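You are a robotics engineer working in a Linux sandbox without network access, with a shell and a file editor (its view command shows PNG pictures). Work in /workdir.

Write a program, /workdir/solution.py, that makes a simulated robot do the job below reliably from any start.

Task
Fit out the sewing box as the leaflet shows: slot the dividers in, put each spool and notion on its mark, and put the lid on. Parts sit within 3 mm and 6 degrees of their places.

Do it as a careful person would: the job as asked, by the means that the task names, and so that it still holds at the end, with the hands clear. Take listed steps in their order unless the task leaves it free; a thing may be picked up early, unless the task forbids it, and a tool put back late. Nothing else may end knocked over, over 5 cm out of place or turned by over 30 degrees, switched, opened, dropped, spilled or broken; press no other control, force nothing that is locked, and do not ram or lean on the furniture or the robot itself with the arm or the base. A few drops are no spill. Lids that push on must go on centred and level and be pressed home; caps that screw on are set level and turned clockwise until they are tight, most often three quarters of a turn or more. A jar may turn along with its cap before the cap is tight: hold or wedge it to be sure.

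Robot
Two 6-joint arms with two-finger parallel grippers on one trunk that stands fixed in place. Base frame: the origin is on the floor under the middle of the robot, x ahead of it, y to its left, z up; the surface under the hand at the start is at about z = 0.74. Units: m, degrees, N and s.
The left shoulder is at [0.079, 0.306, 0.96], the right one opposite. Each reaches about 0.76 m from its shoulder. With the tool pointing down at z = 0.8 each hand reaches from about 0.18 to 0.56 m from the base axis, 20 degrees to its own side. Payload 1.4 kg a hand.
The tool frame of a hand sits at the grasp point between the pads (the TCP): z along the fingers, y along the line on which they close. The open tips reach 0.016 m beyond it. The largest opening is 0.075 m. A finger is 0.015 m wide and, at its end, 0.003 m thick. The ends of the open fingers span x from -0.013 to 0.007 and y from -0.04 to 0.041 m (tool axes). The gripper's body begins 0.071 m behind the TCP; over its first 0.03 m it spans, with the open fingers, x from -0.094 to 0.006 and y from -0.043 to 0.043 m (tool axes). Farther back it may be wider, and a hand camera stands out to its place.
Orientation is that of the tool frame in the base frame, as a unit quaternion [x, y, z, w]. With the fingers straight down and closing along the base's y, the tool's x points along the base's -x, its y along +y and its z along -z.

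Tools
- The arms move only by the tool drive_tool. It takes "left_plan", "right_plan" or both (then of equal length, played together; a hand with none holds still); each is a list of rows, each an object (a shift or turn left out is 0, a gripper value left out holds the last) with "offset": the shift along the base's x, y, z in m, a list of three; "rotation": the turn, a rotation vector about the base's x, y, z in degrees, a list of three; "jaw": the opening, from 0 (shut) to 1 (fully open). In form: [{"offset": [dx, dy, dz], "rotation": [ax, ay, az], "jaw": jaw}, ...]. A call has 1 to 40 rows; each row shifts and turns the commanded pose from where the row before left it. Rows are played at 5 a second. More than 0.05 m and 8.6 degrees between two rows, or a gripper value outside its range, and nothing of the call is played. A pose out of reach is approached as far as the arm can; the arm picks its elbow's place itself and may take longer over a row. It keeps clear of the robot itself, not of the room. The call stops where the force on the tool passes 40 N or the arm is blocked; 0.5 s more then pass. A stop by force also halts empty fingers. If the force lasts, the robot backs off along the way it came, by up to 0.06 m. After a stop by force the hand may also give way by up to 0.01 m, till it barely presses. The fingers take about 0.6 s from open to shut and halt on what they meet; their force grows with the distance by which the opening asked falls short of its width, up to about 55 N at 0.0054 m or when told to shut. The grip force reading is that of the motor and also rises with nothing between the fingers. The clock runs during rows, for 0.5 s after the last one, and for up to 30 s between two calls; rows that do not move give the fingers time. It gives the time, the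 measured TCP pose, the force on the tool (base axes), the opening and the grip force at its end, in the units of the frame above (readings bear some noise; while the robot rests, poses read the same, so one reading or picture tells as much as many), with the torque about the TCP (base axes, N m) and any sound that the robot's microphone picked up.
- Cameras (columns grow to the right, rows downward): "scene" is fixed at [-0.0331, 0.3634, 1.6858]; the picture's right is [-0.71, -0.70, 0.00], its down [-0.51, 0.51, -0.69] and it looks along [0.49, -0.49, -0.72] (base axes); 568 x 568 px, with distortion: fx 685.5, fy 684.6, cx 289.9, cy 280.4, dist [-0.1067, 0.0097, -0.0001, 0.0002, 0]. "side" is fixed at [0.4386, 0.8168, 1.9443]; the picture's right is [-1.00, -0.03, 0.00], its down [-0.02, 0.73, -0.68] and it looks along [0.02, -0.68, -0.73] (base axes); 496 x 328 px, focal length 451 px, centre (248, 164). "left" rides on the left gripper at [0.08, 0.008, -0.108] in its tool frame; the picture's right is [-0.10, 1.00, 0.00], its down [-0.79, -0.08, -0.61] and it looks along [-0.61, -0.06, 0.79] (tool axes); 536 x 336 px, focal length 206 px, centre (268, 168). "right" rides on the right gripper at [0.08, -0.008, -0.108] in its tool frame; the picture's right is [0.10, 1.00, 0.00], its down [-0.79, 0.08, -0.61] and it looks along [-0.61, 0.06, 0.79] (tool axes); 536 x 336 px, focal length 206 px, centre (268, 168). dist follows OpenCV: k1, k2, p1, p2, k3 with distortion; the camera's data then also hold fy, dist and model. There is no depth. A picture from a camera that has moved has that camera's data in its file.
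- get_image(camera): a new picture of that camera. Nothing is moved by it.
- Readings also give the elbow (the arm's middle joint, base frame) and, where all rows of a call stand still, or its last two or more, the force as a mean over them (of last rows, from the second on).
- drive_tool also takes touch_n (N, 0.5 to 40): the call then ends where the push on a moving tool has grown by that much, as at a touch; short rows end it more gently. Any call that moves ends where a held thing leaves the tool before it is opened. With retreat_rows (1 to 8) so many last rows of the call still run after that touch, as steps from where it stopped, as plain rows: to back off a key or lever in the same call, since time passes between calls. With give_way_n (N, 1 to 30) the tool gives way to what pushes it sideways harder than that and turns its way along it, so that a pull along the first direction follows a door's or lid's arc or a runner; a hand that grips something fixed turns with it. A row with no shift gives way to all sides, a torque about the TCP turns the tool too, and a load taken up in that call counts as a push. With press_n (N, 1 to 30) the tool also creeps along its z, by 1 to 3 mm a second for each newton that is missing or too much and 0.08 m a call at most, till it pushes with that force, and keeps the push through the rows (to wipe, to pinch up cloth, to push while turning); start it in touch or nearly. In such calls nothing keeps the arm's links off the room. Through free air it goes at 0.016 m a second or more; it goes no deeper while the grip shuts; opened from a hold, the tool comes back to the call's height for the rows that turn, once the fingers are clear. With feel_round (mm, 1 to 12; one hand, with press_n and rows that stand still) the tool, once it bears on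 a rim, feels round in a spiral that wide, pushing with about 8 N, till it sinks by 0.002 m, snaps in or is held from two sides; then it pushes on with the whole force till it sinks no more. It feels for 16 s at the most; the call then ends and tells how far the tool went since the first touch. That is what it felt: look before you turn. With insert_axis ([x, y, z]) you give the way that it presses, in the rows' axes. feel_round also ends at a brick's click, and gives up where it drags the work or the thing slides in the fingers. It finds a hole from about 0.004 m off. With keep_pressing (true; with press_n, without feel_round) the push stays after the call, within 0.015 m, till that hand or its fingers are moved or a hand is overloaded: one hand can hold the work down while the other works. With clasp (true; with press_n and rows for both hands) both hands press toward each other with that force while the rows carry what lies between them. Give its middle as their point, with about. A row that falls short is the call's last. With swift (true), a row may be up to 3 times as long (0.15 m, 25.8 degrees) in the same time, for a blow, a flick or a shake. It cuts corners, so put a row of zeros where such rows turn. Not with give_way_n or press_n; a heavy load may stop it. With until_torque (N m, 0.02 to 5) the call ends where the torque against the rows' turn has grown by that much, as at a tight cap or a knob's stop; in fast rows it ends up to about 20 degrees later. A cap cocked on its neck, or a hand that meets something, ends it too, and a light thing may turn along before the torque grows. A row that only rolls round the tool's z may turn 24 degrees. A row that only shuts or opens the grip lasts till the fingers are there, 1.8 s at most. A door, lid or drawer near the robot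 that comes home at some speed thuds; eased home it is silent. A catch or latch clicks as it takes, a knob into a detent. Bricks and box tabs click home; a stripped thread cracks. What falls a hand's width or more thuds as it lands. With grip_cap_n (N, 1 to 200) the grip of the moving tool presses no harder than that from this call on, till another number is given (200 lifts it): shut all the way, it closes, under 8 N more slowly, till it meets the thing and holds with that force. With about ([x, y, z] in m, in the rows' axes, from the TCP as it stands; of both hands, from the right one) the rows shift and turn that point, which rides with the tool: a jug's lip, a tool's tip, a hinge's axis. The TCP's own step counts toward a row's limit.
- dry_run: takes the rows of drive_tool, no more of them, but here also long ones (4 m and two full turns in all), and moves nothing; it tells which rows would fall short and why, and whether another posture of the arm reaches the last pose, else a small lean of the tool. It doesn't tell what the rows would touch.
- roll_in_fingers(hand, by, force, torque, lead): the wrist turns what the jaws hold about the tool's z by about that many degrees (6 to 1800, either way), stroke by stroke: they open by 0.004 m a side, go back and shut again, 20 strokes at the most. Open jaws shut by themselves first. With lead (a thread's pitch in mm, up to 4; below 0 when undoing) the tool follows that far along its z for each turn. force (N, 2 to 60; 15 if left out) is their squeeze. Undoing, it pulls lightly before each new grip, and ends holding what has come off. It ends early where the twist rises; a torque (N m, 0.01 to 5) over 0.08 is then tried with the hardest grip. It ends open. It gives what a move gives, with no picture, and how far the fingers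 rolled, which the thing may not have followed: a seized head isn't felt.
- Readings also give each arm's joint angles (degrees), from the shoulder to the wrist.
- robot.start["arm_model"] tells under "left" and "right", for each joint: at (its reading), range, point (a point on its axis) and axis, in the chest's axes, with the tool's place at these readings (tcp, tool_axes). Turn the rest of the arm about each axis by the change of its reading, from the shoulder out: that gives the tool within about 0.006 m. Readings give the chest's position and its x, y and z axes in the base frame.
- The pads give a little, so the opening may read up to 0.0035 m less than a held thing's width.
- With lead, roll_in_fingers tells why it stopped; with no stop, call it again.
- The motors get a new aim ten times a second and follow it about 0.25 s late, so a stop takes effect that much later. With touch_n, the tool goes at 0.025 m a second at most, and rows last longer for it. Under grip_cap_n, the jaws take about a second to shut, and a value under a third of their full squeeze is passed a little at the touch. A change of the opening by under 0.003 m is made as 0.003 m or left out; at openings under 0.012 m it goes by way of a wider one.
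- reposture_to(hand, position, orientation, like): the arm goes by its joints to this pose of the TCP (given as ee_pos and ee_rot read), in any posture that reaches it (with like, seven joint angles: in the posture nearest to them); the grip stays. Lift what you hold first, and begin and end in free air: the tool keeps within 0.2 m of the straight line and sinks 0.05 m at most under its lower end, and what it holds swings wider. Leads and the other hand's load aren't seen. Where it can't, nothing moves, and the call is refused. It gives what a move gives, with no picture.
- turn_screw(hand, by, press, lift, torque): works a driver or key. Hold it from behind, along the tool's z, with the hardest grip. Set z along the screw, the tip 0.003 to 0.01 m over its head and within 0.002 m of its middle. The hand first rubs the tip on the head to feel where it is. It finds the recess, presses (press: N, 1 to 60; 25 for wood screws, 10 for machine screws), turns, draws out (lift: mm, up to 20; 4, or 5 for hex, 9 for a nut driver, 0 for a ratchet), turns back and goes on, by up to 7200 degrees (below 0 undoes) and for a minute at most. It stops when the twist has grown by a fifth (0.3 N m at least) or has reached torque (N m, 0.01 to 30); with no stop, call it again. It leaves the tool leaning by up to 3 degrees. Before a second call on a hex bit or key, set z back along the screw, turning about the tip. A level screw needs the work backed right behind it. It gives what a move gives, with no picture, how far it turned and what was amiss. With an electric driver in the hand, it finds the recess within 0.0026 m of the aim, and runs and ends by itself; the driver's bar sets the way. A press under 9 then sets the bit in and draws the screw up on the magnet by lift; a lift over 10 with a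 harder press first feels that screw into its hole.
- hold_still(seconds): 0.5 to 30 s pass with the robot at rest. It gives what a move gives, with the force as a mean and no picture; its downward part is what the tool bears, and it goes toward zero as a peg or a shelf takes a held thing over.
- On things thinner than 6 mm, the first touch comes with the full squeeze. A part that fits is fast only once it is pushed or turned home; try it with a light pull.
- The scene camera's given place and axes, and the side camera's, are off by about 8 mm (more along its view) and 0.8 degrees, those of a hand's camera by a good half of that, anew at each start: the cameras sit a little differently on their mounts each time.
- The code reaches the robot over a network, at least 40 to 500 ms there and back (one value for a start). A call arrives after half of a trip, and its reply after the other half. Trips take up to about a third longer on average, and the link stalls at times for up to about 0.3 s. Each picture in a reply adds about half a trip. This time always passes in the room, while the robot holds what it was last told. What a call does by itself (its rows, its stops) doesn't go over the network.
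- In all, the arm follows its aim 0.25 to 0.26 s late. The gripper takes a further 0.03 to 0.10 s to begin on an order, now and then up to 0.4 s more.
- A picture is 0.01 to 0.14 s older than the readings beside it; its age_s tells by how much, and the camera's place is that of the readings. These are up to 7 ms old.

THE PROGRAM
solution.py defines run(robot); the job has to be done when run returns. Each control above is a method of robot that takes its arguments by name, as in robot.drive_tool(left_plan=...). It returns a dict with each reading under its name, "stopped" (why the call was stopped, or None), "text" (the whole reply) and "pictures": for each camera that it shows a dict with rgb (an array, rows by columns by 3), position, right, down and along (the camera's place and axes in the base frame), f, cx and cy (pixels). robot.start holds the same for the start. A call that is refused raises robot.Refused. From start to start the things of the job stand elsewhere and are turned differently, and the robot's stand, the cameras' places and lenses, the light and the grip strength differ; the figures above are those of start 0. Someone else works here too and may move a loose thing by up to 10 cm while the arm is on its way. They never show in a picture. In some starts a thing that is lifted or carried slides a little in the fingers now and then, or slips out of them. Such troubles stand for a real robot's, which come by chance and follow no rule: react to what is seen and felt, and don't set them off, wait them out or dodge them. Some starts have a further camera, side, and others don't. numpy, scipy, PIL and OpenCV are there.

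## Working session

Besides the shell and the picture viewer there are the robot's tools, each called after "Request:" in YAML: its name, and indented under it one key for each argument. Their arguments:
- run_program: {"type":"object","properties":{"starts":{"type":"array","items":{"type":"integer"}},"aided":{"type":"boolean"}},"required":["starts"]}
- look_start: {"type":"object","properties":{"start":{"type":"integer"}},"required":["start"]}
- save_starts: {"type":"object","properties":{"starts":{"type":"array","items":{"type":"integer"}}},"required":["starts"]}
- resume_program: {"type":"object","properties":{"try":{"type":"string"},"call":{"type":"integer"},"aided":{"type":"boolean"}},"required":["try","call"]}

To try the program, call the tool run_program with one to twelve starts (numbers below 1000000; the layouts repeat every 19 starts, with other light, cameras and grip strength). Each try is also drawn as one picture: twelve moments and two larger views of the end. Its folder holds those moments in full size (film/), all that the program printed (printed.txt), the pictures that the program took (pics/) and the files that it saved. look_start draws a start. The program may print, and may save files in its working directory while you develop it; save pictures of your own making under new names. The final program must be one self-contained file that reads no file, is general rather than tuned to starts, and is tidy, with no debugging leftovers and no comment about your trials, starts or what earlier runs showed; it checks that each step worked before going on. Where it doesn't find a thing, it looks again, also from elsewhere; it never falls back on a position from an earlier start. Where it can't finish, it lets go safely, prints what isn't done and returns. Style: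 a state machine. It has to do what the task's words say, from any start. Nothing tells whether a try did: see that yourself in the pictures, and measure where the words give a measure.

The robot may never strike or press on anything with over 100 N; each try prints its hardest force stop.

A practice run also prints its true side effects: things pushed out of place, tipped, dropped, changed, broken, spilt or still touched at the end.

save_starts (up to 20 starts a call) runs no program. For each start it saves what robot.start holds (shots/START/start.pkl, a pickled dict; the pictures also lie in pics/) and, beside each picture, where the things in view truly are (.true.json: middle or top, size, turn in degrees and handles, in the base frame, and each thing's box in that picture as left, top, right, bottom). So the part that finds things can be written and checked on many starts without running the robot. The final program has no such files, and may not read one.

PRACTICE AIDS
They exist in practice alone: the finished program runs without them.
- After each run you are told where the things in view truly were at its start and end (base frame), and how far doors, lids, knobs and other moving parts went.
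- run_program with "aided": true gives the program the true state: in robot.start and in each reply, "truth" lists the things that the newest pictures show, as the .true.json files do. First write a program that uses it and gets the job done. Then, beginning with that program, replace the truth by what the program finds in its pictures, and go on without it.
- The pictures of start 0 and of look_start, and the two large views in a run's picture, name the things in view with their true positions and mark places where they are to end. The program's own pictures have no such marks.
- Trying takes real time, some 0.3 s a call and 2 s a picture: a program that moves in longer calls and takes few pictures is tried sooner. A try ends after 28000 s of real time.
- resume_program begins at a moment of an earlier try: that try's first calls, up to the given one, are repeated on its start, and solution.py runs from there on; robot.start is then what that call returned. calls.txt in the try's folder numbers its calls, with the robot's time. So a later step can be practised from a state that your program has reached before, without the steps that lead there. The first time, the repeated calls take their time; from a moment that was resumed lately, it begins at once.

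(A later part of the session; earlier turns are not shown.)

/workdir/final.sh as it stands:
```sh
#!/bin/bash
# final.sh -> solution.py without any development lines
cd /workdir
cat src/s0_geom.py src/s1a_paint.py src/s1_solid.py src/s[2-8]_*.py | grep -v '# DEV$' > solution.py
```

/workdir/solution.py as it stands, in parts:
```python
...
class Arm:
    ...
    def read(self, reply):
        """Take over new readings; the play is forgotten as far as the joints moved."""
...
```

Request:
run_program:
  starts: [220,221,222,223,224,225,226,227,228,229]

```text
start 220: the program ran to its end; ended at 1172 s after 546 calls; force stops 0; side effects: none; picture: runs/034_start220/film.png
truly, at the start (base frame, m): sewing box middle [0.628, -0.217, 0.766], turned -95.0 degrees; long divider middle [0.588, 0.06, 0.766], turned 0.0 degrees; short divider middle [0.588, 0.102, 0.766], turned 0.0 degrees; short divider middle [0.588, 0.144, 0.766], turned 0.0 degrees; teal wooden spool middle [0.489, -0.033, 0.77], turned -117.0 degrees; blue wooden spool middle [0.342, -0.044, 0.762], turned -54.0 degrees; pink wooden spool middle [0.465, 0.301, 0.762], turned 97.0 degrees; yellow wooden spool middle [0.329, -0.12, 0.762], turned 38.0 degrees; brass thimble middle [0.432, 0.131, 0.76], turned -132.0 degrees; needle case middle [0.343, -0.23, 0.763], turned 84.0 degrees; red pincushion middle [0.415, 0.039, 0.769], turned -171.0 degrees; rolled measuring tape middle [0.473, -0.172, 0.757], turned -123.0 degrees; safety pin tin middle [0.431, -0.336, 0.769], turned -105.0 degrees; sewing box lid middle [0.627, -0.492, 0.775], turned 15.0 degrees; green project board middle [0.548, -0.128, 0.744], turned -90.0 degrees; caddy middle [0.46, 0.656, 0.771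], turned -90.0 degrees
truly, at the end (base frame, m): sewing box middle [0.305, 0.034, 0.758], turned 90.0 degrees; long divider middle [0.305, 0.034, 0.76], turned -91.0 degrees; short divider middle [0.304, -0.002, 0.76], turned -1.0 degrees; short divider middle [0.305, 0.069, 0.76], turned 0.0 degrees; teal wooden spool middle [0.27, -0.054, 0.768], turned -67.0 degrees; blue wooden spool middle [0.271, -0.021, 0.768], turned -13.0 degrees; pink wooden spool middle [0.271, 0.018, 0.768], turned -3.0 degrees; yellow wooden spool middle [0.27, 0.05, 0.768], turned 93.0 degrees; brass thimble middle [0.271, 0.09, 0.758], turned 152.0 degrees; needle case middle [0.271, 0.12, 0.769], turned 146.0 degrees; red pincushion middle [0.338, -0.039, 0.767], turned -142.0 degrees; rolled measuring tape middle [0.337, 0.034, 0.755], turned -137.0 degrees; sewing box lid middle [0.305, 0.034, 0.794], turned 90.0 degrees; caddy middle [0.46, 0.656, 0.771], turned -90.0 degrees; green project board middle [0.548, -0.128, 0.744], turned -90.0 degrees
The sewing box is fitted out and closed.

start 221: the program ran to its end; ended at 1236 s after 583 calls; force stops 0; side effects: none; picture: runs/034_start221/film.png
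truly, at the start (base frame, m): sewing box middle [0.583, -0.142, 0.766], turned 81.0 degrees; long divider middle [0.588, 0.16, 0.766], turned 0.0 degrees; short divider middle [0.588, 0.202, 0.766], turned 0.0 degrees; short divider middle [0.588, 0.244, 0.766], turned 0.0 degrees; teal wooden spool middle [0.4, -0.114, 0.77], turned -1.0 degrees; blue wooden spool middle [0.488, 0.035, 0.77], turned 0.0 degrees; pink wooden spool middle [0.361, 0.217, 0.754], turned 88.0 degrees; yellow wooden spool middle [0.445, -0.061, 0.77], turned 25.0 degrees; brass thimble middle [0.332, -0.002, 0.752], turned 120.0 degrees; needle case middle [0.35, -0.181, 0.763], turned -112.0 degrees; red pincushion middle [0.457, 0.353, 0.769], turned 31.0 degrees; rolled measuring tape middle [0.282, -0.104, 0.749], turned 121.0 degrees; safety pin tin middle [0.333, 0.115, 0.761], turned 169.0 degrees; sewing box lid middle [0.543, -0.399, 0.776], turned 7.0 degrees; green project board middle [0.548, -0.028, 0.744], turned -90.0 degrees; divider holder middle [0.588, 0.202, 0.754], turned -90.0 degrees
truly, at the end (base frame, m): sewing box middle [0.309, 0.059, 0.758], turned 90.0 degrees; long divider middle [0.309, 0.059, 0.76], turned -91.0 degrees; short divider middle [0.309, 0.023, 0.76], turned 0.0 degrees; short divider middle [0.309, 0.095, 0.76], turned 0.0 degrees; teal wooden spool middle [0.275, -0.027, 0.768], turned -45.0 degrees; blue wooden spool middle [0.275, 0.005, 0.768], turned -57.0 degrees; pink wooden spool middle [0.275, 0.043, 0.768], turned 85.0 degrees; yellow wooden spool middle [0.275, 0.075, 0.768], turned 88.0 degrees; brass thimble middle [0.276, 0.116, 0.758], turned 134.0 degrees; needle case middle [0.275, 0.146, 0.769], turned -55.0 degrees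; red pincushion middle [0.343, -0.013, 0.767], turned -18.0 degrees; rolled measuring tape middle [0.343, 0.058, 0.755], turned -174.0 degrees; safety pin tin middle [0.344, 0.13, 0.767], turned 179.0 degrees; sewing box lid middle [0.309, 0.059, 0.794], turned 90.0 degrees; divider holder middle [0.588, 0.202, 0.754], turned -90.0 degrees
The sewing box is fitted out and closed.

start 222: the program ran to its end; ended at 1098 s after 570 calls; force stops 0; side effects: none; picture: runs/034_start222/film.png
truly, at the start (base frame, m): sewing box middle [0.64, -0.299, 0.766], turned 91.0 degrees; long divider middle [0.638, -0.04, 0.766], turned 0.0 degrees; short divider middle [0.638, 0.002, 0.766], turned 0.0 degrees; short divider middle [0.638, 0.044, 0.766], turned 0.0 degrees; teal wooden spool middle [0.402, -0.004, 0.754], turned -83.0 degrees; blue wooden spool middle [0.341, -0.177, 0.762], turned 143.0 degrees; pink wooden spool middle [0.467, 0.078, 0.77], turned -132.0 degrees; yellow wooden spool middle [0.542, 0.2, 0.754], turned -8.0 degrees; brass thimble middle [0.397, -0.169, 0.752], turned 68.0 degrees; needle case middle [0.413, -0.329, 0.763], turned 53.0 degrees; red pincushion middle [0.514, -0.107, 0.769], turned 128.0 degrees; rolled measuring tape middle [0.416, -0.244, 0.749], turned 78.0 degrees; safety pin tin middle [0.449, -0.456, 0.769], turned 2.0 degrees; sewing box lid middle [0.592, -0.585, 0.776], turned -105.0 degrees; caddy middle [0.51, 0.556, 0.771], turned -90.0 degrees; green project board middle [0.598, -0.228, 0.744], turned -90.0 degrees
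truly, at the end (base frame, m): sewing box middle [0.329, 0.0, 0.758], turned 90.0 degrees; long divider middle [0.329, 0.0, 0.76], turned 90.0 degrees; short divider middle [0.329, -0.035, 0.76], turned 0.0 degrees; short divider middle [0.33, 0.036, 0.76], turned -1.0 degrees; teal wooden spool middle [0.295, -0.087, 0.768], turned -160.0 degrees; blue wooden spool middle [0.296, -0.055, 0.768], turned -155.0 degrees; brass thimble middle [0.296, 0.056, 0.758], turned 141.0 degrees; needle case middle [0.295, 0.087, 0.769], turned 129.0 degrees; red pincushion middle [0.361, -0.072, 0.767], turned 104.0 degrees; rolled measuring tape middle [0.364, 0.0, 0.755], turned 61.0 degrees; safety pin tin middle [0.363, 0.071, 0.767], turned 61.0 degrees; sewing box lid middle [0.33, 0.001, 0.794], turned -90.0 degrees; caddy middle [0.51, 0.556, 0.771], turned -90.0 degrees; green project board middle [0.598, -0.228, 0.744], turned -90.0 degrees
The first short divider slipped out of the fingers.
The sewing box is fitted out and closed.

start 223: the program ran to its end; ended at 1137 s after 514 calls; force stops 0; side effects: none; picture: runs/034_start223/film.png
truly, at the start (base frame, m): sewing box middle [0.591, -0.108, 0.766], turned -90.0 degrees; long divider middle [0.59, 0.08, 0.766], turned 0.0 degrees; short divider middle [0.59, 0.122, 0.766], turned 0.0 degrees; short divider middle [0.59, 0.164, 0.766], turned 0.0 degrees; teal wooden spool middle [0.35, -0.178, 0.762], turned 131.0 degrees; blue wooden spool middle [0.468, 0.174, 0.77], turned 151.0 degrees; pink wooden spool middle [0.263, 0.085, 0.762], turned -100.0 degrees; yellow wooden spool middle [0.404, 0.006, 0.77], turned 163.0 degrees; brass thimble middle [0.348, -0.095, 0.752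], turned 113.0 degrees; needle case middle [0.488, -0.004, 0.771], turned -173.0 degrees; red pincushion middle [0.381, 0.122, 0.766], turned 102.0 degrees; rolled measuring tape middle [0.291, -0.171, 0.749], turned 87.0 degrees; safety pin tin middle [0.438, -0.225, 0.769], turned -24.0 degrees; sewing box lid middle [0.504, -0.455, 0.776], turned -171.0 degrees; green project board middle [0.551, -0.108, 0.744], turned -90.0 degrees; caddy middle [0.46, 0.656, 0.771], turned -90.0 degrees
truly, at the end (base frame, m): sewing box middle [0.31, 0.046, 0.758], turned -90.0 degrees; long divider middle [0.31, 0.046, 0.76], turned -90.0 degrees; short divider middle [0.31, 0.082, 0.76], turned 0.0 degrees; short divider middle [0.31, 0.011, 0.76], turned 0.0 degrees; teal wooden spool middle [0.344, 0.134, 0.768], turned -163.0 degrees; blue wooden spool middle [0.344, 0.102, 0.768], turned 76.0 degrees; pink wooden spool middle [0.344, 0.062, 0.768], turned -113.0 degrees; yellow wooden spool middle [0.344, 0.03, 0.768], turned -154.0 degrees; brass thimble middle [0.343, -0.011, 0.758], turned 90.0 degrees; needle case middle [0.343, -0.042, 0.769], turned -153.0 degrees; red pincushion middle [0.276, 0.118, 0.767], turned 152.0 degrees; rolled measuring tape middle [0.276, 0.047, 0.755], turned 144.0 degrees; safety pin tin middle [0.276, -0.025, 0.767], turned 51.0 degrees; sewing box lid middle [0.31, 0.046, 0.794], turned -90.0 degrees; caddy middle [0.46, 0.656, 0.771], turned -90.0 degrees; green project board middle [0.551, -0.108, 0.744], turned -90.0 degrees
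The sewing box is fitted out and closed.

start 224: the program ran to its end; ended at 1444 s after 616 calls; force stops 0; side effects: none; picture: runs/034_start224/film.png
truly, at the start (base frame, m): sewing box middle [0.638, -0.128, 0.766], turned -90.0 degrees; long divider middle [0.638, 0.06, 0.766], turned 0.0 degrees; short divider middle [0.638, 0.102, 0.766], turned 0.0 degrees; short divider middle [0.638, 0.144, 0.766], turned 0.0 degrees; teal wooden spool middle [0.415, -0.28, 0.762], turned 53.0 degrees; blue wooden spool middle [0.5, 0.309, 0.754], turned -172.0 degrees; pink wooden spool middle [0.459, 0.072, 0.77], turned -114.0 degrees; yellow wooden spool middle [0.32, 0.022, 0.762], turned 169.0 degrees; brass thimble middle [0.52, 0.025, 0.76], turned 78.0 degrees; needle case middle [0.391, 0.06, 0.763], turned -131.0 degrees; red pincushion middle [0.49, 0.22, 0.769], turned 36.0 degrees; rolled measuring tape middle [0.433, -0.094, 0.755], turned -115.0 degrees; safety pin tin middle [0.422, -0.025, 0.765], turned -135.0 degrees; sewing box lid middle [0.626, -0.484, 0.776], turned -25.0 degrees; green project board middle [0.598, -0.128, 0.744], turned -90.0 degrees; divider holder middle [0.638, 0.102, 0.754], turned -90.0 degrees
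truly, at the end (base frame, m): sewing box middle [0.305, 0.001, 0.758], turned -90.0 degrees; long divider middle [0.305, 0.001, 0.76], turned -91.0 degrees; short divider middle [0.305, 0.037, 0.76], turned 0.0 degrees; short divider middle [0.304, -0.034, 0.76], turned 0.0 degrees; blue wooden spool middle [0.339, 0.056, 0.768], turned -150.0 degrees; pink wooden spool middle [0.339, 0.017, 0.768], turned 179.0 degrees; yellow wooden spool middle [0.339, -0.015, 0.768], turned 117.0 degrees; brass thimble middle [0.339, -0.055, 0.758], turned 61.0 degrees; needle case middle [0.338, -0.085, 0.769], turned 172.0 degrees; red pincushion middle [0.271, 0.072, 0.767], turned 40.0 degrees; rolled measuring tape middle [0.271, 0.001, 0.755], turned -55.0 degrees; safety pin tin middle [0.27, -0.07, 0.767], turned -166.0 degrees; sewing box lid middle [0.305, 0.002, 0.794], turned 90.0 degrees; caddy middle [0.51, 0.656, 0.771], turned -90.0 degrees; green project board middle [0.598, -0.128, 0.744], turned -90.0 degrees
The thimble slipped out of the fingers.
The sewing box is fitted out and closed.

start 225: the program ran to its end; ended at 1207 s after 543 calls; force stops 0; side effects: none; picture: runs/034_start225/film.png
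truly, at the start (base frame, m): sewing box middle [0.589, -0.121, 0.766], turned -91.0 degrees; long divider middle [0.592, 0.067, 0.766], turned -1.0 degrees; short divider middle [0.593, 0.109, 0.766], turned -1.0 degrees; short divider middle [0.593, 0.151, 0.766], turned -1.0 degrees; teal wooden spool middle [0.434, 0.08, 0.77], turned 149.0 degrees; blue wooden spool middle [0.413, 0.01, 0.77], turned -77.0 degrees; pink wooden spool middle [0.453, -0.16, 0.77], turned 24.0 degrees; yellow wooden spool middle [0.33, -0.124, 0.762], turned 97.0 degrees; brass thimble middle [0.491, -0.077, 0.76], turned -160.0 degrees; needle case middle [0.371, -0.059, 0.748], turned 90.0 degrees; red pincushion middle [0.436, 0.257, 0.769], turned 75.0 degrees; rolled measuring tape middle [0.389, -0.177, 0.757], turned 28.0 degrees; safety pin tin middle [0.349, -0.363, 0.759], turned -96.0 degrees; sewing box lid middle [0.542, -0.49, 0.776], turned 98.0 degrees; green project board middle [0.549, -0.121, 0.744], turned -91.0 degrees; caddy middle [0.46, 0.656, 0.771], turned -90.0 degrees
truly, at the end (base frame, m): sewing box middle [0.304, 0.028, 0.758], turned -90.0 degrees; long divider middle [0.304, 0.028, 0.76], turned -90.0 degrees; short divider middle [0.304, 0.064, 0.76], turned 0.0 degrees; short divider middle [0.303, -0.008, 0.76], turned 0.0 degrees; teal wooden spool middle [0.338, 0.115, 0.768], turned -166.0 degrees; blue wooden spool middle [0.338, 0.083, 0.768], turned -47.0 degrees; pink wooden spool middle [0.338, 0.044, 0.768], turned 84.0 degrees; yellow wooden spool middle [0.338, 0.011, 0.768], turned 152.0 degrees; brass thimble middle [0.338, -0.027, 0.758], turned -100.0 degrees; needle case middle [0.337, -0.06, 0.769], turned 30.0 degrees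; red pincushion middle [0.269, 0.099, 0.767], turned 87.0 degrees; rolled measuring tape middle [0.27, 0.028, 0.755], turned 86.0 degrees; safety pin tin middle [0.271, -0.043, 0.767], turned 154.0 degrees; sewing box lid middle [0.304, 0.028, 0.794], turned 90.0 degrees; caddy middle [0.46, 0.656, 0.771], turned -90.0 degrees; green project board middle [0.549, -0.121, 0.744], turned -91.0 degrees
The sewing box is fitted out and closed.

start 226: the program ran to its end; ended at 1410 s after 695 calls; force stops 0; side effects: none; picture: runs/034_start226/film.png
truly, at the start (base frame, m): sewing box middle [0.637, -0.139, 0.766], turned -172.0 degrees; long divider middle [0.638, 0.01, 0.766], turned 0.0 degrees; short divider middle [0.638, 0.052, 0.766], turned 0.0 degrees; short divider middle [0.638, 0.094, 0.766], turned 0.0 degrees; teal wooden spool middle [0.414, -0.265, 0.754], turned -91.0 degrees; blue wooden spool middle [0.446, -0.15, 0.77], turned 76.0 degrees; pink wooden spool middle [0.402, -0.014, 0.754], turned -92.0 degrees; yellow wooden spool middle [0.47, 0.147, 0.77], turned 11.0 degrees; brass thimble middle [0.382, -0.338, 0.752], turned -32.0 degrees; needle case middle [0.508, -0.292, 0.771], turned 11.0 degrees; red pincushion middle [0.509, 0.239, 0.765], turned -108.0 degrees; rolled measuring tape middle [0.343, -0.02, 0.749], turned 50.0 degrees; safety pin tin middle [0.498, -0.466, 0.769], turned -48.0 degrees; sewing box lid middle [0.643, -0.572, 0.776], turned 73.0 degrees; green project board middle [0.598, -0.178, 0.744], turned -90.0 degrees; caddy middle [0.51, 0.606, 0.771], turned -90.0 degrees
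truly, at the end (base frame, m): sewing box middle [0.331, 0.002, 0.758], turned -90.0 degrees; long divider middle [0.331, 0.002, 0.76], turned -90.0 degrees; short divider middle [0.331, 0.038, 0.76], turned 0.0 degrees; short divider middle [0.331, -0.034, 0.76], turned 0.0 degrees; teal wooden spool middle [0.366, 0.09, 0.768], turned -93.0 degrees; blue wooden spool middle [0.366, 0.057, 0.768], turned 128.0 degrees; pink wooden spool middle [0.366, 0.018, 0.768], turned -59.0 degrees; yellow wooden spool middle [0.365, -0.014, 0.768], turned -50.0 degrees; brass thimble middle [0.366, -0.054, 0.758], turned -26.0 degrees; needle case middle [0.365, -0.086, 0.769], turned 78.0 degrees; rolled measuring tape middle [0.298, 0.002, 0.755], turned 35.0 degrees; sewing box lid middle [0.332, 0.003, 0.794], turned 90.0 degrees; caddy middle [0.51, 0.606, 0.771], turned -90.0 degrees; green project board middle [0.598, -0.178, 0.744], turned -90.0 degrees
The thimble slipped out of the fingers.
The thimble slipped out of the fingers.
The pin tin slipped out of the fingers.
The sewing box is fitted out and closed.

start 227: the program ran to its end; ended at 1215 s after 582 calls; force stops 0; side effects: none; picture: runs/034_start227/film.png
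truly, at the start (base frame, m): sewing box middle [0.638, -0.078, 0.766], turned -90.0 degrees; long divider middle [0.638, 0.11, 0.766], turned 0.0 degrees; short divider middle [0.638, 0.152, 0.766], turned 0.0 degrees; short divider middle [0.638, 0.194, 0.766], turned 0.0 degrees; teal wooden spool middle [0.36, -0.08, 0.762], turned -20.0 degrees; blue wooden spool middle [0.489, 0.276, 0.77], turned 71.0 degrees; pink wooden spool middle [0.504, 0.351, 0.762], turned 96.0 degrees; yellow wooden spool middle [0.414, 0.075, 0.754], turned -89.0 degrees; brass thimble middle [0.537, 0.053, 0.76], turned -156.0 degrees; needle case middle [0.455, 0.124, 0.771], turned 132.0 degrees; red pincushion middle [0.382, 0.183, 0.761], turned -171.0 degrees; rolled measuring tape middle [0.457, -0.082, 0.757], turned -38.0 degrees; safety pin tin middle [0.37, -0.278, 0.761], turned -121.0 degrees; sewing box lid middle [0.617, -0.356, 0.776], turned -80.0 degrees; green project board middle [0.598, -0.078, 0.744], turned -90.0 degrees; divider holder middle [0.638, 0.152, 0.754], turned -90.0 degrees
truly, at the end (base frame, m): sewing box middle [0.303, 0.004, 0.758], turned 90.0 degrees; long divider middle [0.303, 0.004, 0.76], turned -90.0 degrees; short divider middle [0.303, -0.032, 0.76], turned 0.0 degrees; short divider middle [0.303, 0.039, 0.76], turned 0.0 degrees; blue wooden spool middle [0.269, -0.051, 0.768], turned -10.0 degrees; pink wooden spool middle [0.269, -0.013, 0.768], turned -3.0 degrees; yellow wooden spool middle [0.269, 0.02, 0.768], turned -72.0 degrees; needle case middle [0.268, 0.091, 0.769], turned 76.0 degrees; red pincushion middle [0.337, -0.067, 0.767], turned -157.0 degrees; safety pin tin middle [0.335, 0.076, 0.767], turned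 -84.0 degrees; sewing box lid middle [0.303, 0.003, 0.794], turned 90.0 degrees
The sewing box is fitted out and closed.

start 228: the program ran to its end; ended at 1129 s after 531 calls; force stops 0; side effects: none; picture: runs/034_start228/film.png
truly, at the start (base frame, m): sewing box middle [0.622, -0.313, 0.766], turned 93.0 degrees; long divider middle [0.638, -0.04, 0.766], turned 0.0 degrees; short divider middle [0.638, 0.002, 0.766], turned 0.0 degrees; short divider middle [0.638, 0.044, 0.766], turned 0.0 degrees; teal wooden spool middle [0.452, -0.135, 0.77], turned 177.0 degrees; blue wooden spool middle [0.414, -0.019, 0.754], turned 90.0 degrees; pink wooden spool middle [0.515, 0.059, 0.77], turned -110.0 degrees; yellow wooden spool middle [0.328, -0.293, 0.762], turned 59.0 degrees; brass thimble middle [0.498, -0.097, 0.76], turned -151.0 degrees; needle case middle [0.408, -0.144, 0.763], turned 60.0 degrees; red pincushion middle [0.424, 0.06, 0.765], turned 82.0 degrees; rolled measuring tape middle [0.435, -0.303, 0.755], turned -90.0 degrees; safety pin tin middle [0.477, -0.492, 0.769], turned 65.0 degrees; sewing box lid middle [0.633, -0.528, 0.776], turned 0.0 degrees; caddy middle [0.51, 0.556, 0.771], turned -90.0 degrees; green project board middle [0.598, -0.228, 0.744], turned -90.0 degrees
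truly, at the end (base frame, m): sewing box middle [0.304, 0.003, 0.758], turned -89.0 degrees; long divider middle [0.304, 0.003, 0.76], turned 91.0 degrees; short divider middle [0.303, 0.039, 0.76], turned 1.0 degrees; short divider middle [0.304, -0.032, 0.76], turned 1.0 degrees; teal wooden spool middle [0.337, 0.092, 0.768], turned -111.0 degrees; blue wooden spool middle [0.337, 0.059, 0.768], turned 52.0 degrees; pink wooden spool middle [0.338, 0.019, 0.768], turned -177.0 degrees; yellow wooden spool middle [0.338, -0.013, 0.768], turned 135.0 degrees; brass thimble middle [0.338, -0.052, 0.758], turned -79.0 degrees; needle case middle [0.339, -0.084, 0.769], turned 112.0 degrees; red pincushion middle [0.27, 0.075, 0.767], turned 112.0 degrees; rolled measuring tape middle [0.27, 0.003, 0.755], turned 1.0 degrees; sewing box lid middle [0.304, 0.004, 0.794], turned 91.0 degrees; caddy middle [0.51, 0.556, 0.771], turned -90.0 degrees; green project board middle [0.598, -0.228, 0.744], turned -90.0 degrees
The sewing box is fitted out and closed.

start 229: the program ran to its end; ended at 998 s after 522 calls; force stops 0; side effects: none; picture: runs/034_start229/film.png
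truly, at the start (base frame, m): sewing box middle [0.585, -0.075, 0.766], turned 98.0 degrees; long divider middle [0.588, 0.16, 0.766], turned 0.0 degrees; short divider middle [0.588, 0.202, 0.766], turned 0.0 degrees; short divider middle [0.588, 0.244, 0.766], turned 0.0 degrees; teal wooden spool middle [0.344, -0.182, 0.762], turned 175.0 degrees; blue wooden spool middle [0.466, 0.28, 0.77], turned 17.0 degrees; pink wooden spool middle [0.313, 0.098, 0.762], turned 116.0 degrees; yellow wooden spool middle [0.41, -0.114, 0.77], turned -134.0 degrees; brass thimble middle [0.421, 0.065, 0.76], turned 135.0 degrees; needle case middle [0.429, -0.234, 0.771], turned -165.0 degrees; red pincushion middle [0.372, 0.296, 0.765], turned -157.0 degrees; rolled measuring tape middle [0.366, 0.033, 0.749], turned 88.0 degrees; safety pin tin middle [0.312, -0.099, 0.761], turned 32.0 degrees; sewing box lid middle [0.591, -0.35, 0.776], turned -105.0 degrees; green project board middle [0.548, -0.028, 0.744], turned -90.0 degrees; divider holder middle [0.588, 0.202, 0.754], turned -90.0 degrees
truly, at the end (base frame, m): sewing box middle [0.306, 0.001, 0.758], turned 90.0 degrees; long divider middle [0.306, 0.001, 0.76], turned -90.0 degrees; short divider middle [0.306, -0.034, 0.76], turned 0.0 degrees; short divider middle [0.305, 0.037, 0.76], turned 1.0 degrees; teal wooden spool middle [0.272, -0.087, 0.768], turned -107.0 degrees; blue wooden spool middle [0.273, -0.053, 0.768], turned -45.0 degrees; pink wooden spool middle [0.272, -0.015, 0.768], turned 73.0 degrees; brass thimble middle [0.271, 0.057, 0.758], turned -176.0 degrees; needle case middle [0.271, 0.088, 0.769], turned -89.0 degrees; red pincushion middle [0.341, -0.069, 0.767], turned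 -140.0 degrees; rolled measuring tape middle [0.339, 0.002, 0.755], turned 118.0 degrees; sewing box lid middle [0.305, 0.002, 0.794], turned -90.0 degrees; divider holder middle [0.588, 0.203, 0.754], turned -91.0 degrees
The sewing box is fitted out and closed.
```

```bash
cd /workdir; python brief.py $(cd runs; ls -d 034_*) | cut -c1-260 | grep -v "^[a-z~E ]*$" | grep -v "REVIEW$" | head -70
```

```text
== 034_start220
V
142 first short divider: AGffffCS(REGRIP)GCuILRk [ 0.4 -0.4 -0.1] 0.4
258 pink spool: Affff<pink spool 0.87 [537.7 318.5 762.5]>
322 teal spool: AGCuIuILRk [-0.7 0.1 0. ] 0.9
544 FINISH
== 034_start221
V
227 pink spool: AGffff<teal spool 0.82 [ 399.1 -113.6  770.3]>CSRk
477 pincushion: AGCuILRk [-0.5 -1.9 -0.1] 0.1
504 pincushion: AGCuILffff<box 0.0 [307.6  59.  757.9]>Rk [-0.6 -1.8 -0.1] 0.2
536 REVIEWf
581 FINISH
== 034_start222
V
96 first short divider: AGC !!stopped in row 40 (left hand): the held thing left the tool; the commanded pose is now the measured one ['stopped in row 40 (left hand): the hel DROP
111 SEARCH
164 second short divider: AGCS(REGRIP)GCuILRk [-0. -0.2 -0. ] 0.1
489 pincushion: AGCuILffffRk [-0.1 0.5 -0.3] 0.1
568 FINISH
== 034_start223
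V
81 box: AGffff<measuring tape 1.0 [ 292.  -171.6  749.2]>CSRk
512 FINISH
== 034_start224
V
89 long divider: AGffffCuILRk [-0.1 0.3 -0.1] 0.3
122 first short divider: AGCS(REGRIP)GCuILRk [ 0.3 -0.2 -0. ] 0.2
167 second short divider: AGCS(REGRIP)GCuILRk [ 0.5 0.3 -0. ] 0.4
386 thimble: AG !!stopped in row 9 (left hand): the held thing left the tool; the commanded pose is now the measured one ['stopped in row 9 (left hand): the held DROP
398 thimble: AfGCSRk
614 FINISH
== 034_start225
V
18 needle case: AGCSffffffffRk
40 box: Affff<pink spool 0.94 [ 466.3 -109.3  770.6]>GCSRk
61 long divider: AffGCuILRk [ 0.1 -0.2 -0.1] 0.6
95 first short divider: AGCS(REGRIP)GCuILRk [-0.6 -0.1 0.1] 1.1
143 second short divider: AGCS(REGRIP)GCuILRk [-0.2 0.1 -0. ] 0.6
431 measuring tape: AGCuILfRkf [ 0.3 -0.4 -0. ] 0.0
540 FINISH
== 034_start226
V
122 first short divider: AGCS(REGRIP)GCuILRk [-0.7 0.4 -0. ] 0.3
379 thimble: AGC !!stopped in row 11 (right hand): the held thing left the tool; the commanded pose is now the measured one ['stopped in row 11 (right hand): the h DROP
415 thimble: Affff<thimble 0.69 [ 367.7 -258.7  749. ]>
440 thimble: AGC !!stopped in row 13 (right hand): the held thing left the tool; the commanded pose is now the measured one ['stopped in row 13 (right hand): the h DROP
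455 SEARCH
543 pin tin: AG !!stopped in row 8 (right hand): the held thing left the tool; the commanded pose is now the measured one ['stopped in row 8 (right hand): the hel DROP
693 FINISH
== 034_start227
V
39 box: AGCSffffRk
59 measuring tape: Affff<measuring tape 0.85 [464.1 -78.1 758.2]>
164 first short divider: AGCS(REGRIP)GCuILRk [ 0.2 0.2 -0.1] 0.4
213 second short divider: AGCS(REGRIP)GCuILRk [ 0. 0.2 -0. ] 0.4
542 REVIEWf
580 FINISH
== 034_start228
V
76 first short divider: AGCS(REGRIP)GCuILRk [-0.2 0.3 0.1] 0.2
124 second short divider: AGCS(REGRIP)GCuILRk [-0.3 0.3 -0. ] 0.5
202 pink spool: AGffffCuILRk [0.7 0.2 0.1] 0.6
529 FINISH
== 034_start229
V
520 FINISH
```

```bash
cd /workdir; cp -r src old/src_draft8; ./final.sh; python -c "import ast;ast.parse(open('solution.py').read())"; grep -n "open(\|pickle\|truth\|DEV\|import " solution.py; grep -n "#" solution.py | grep -v "# --" | cut -c1-140; md5sum solution.py
```

```text
8:import copy
9:import enum
10:import itertools
11:from collections import Counter, namedtuple
13:import cv2
14:import numpy as np
15:from scipy.linalg import block_diag
16:from scipy.spatial import ConvexHull
17:from scipy.spatial.transform import Rotation
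166:# A tone is log brightness, log red/green and log blue/green.  Each paint has
167:# its tone facing up, its tone facing sideways, and the deviations of both.
481:    # Offsets (6), sag (4), play (6), shoulder's place (3) and lean (2), lengths (3).
496:        # The offsets turn the tool but leave its place right in the middle of its range.
641:# How much darker or lighter than expected one side of an edge may be, and the trust in that.
899:# How far each joint trails its command once it slides.
1042:# The ways in which a thing may have shifted, as deviations of its place and of its turn.
1186:            # It may lie at any angle, on or against whatever is in there.
1244:            # These two look much the same when turned end for end.
1276:            # Several things at once: the arms may have flexed instead.
1361:# A way to hold a thing: the tool's pose in its frame, the width between the pads, a cost.
1363:# A thing's place in the box, how far above it the thing begins to enter, how
1364:# exactly (x, y) it must then be lined up, and the grip force it can take.
1366:# One move of a thing: `goals` are poses with costs, in the box's frame for a final move.
1367:# With an `opening` of 0 the thing is not taken but dragged.
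1369:# What is kept free beyond the models of the fingertips, the knuckles, the hand and its camera.
1407:        # Height and diameter at which the round things are held.
1541:        # Whoever hands it over must have its top edge on the side of the other arm.
1641:            # Pale wood shows best on the green board.
1862:# Pairs of poses (x, y, z, heading, tilt), left and right, that overlook the workplace.
1931:            # The wrist cannot level it, so it has to pivot in the fingers as it lands.
2075:        # The slots and the lip guide what is down in them, so the height tells the most.
2434:        # One picture is not enough for a divider, seen end on, or for what may lie at any height.
d2042480ed0eaf7e2dfa64fc297d2ae0  solution.py
```

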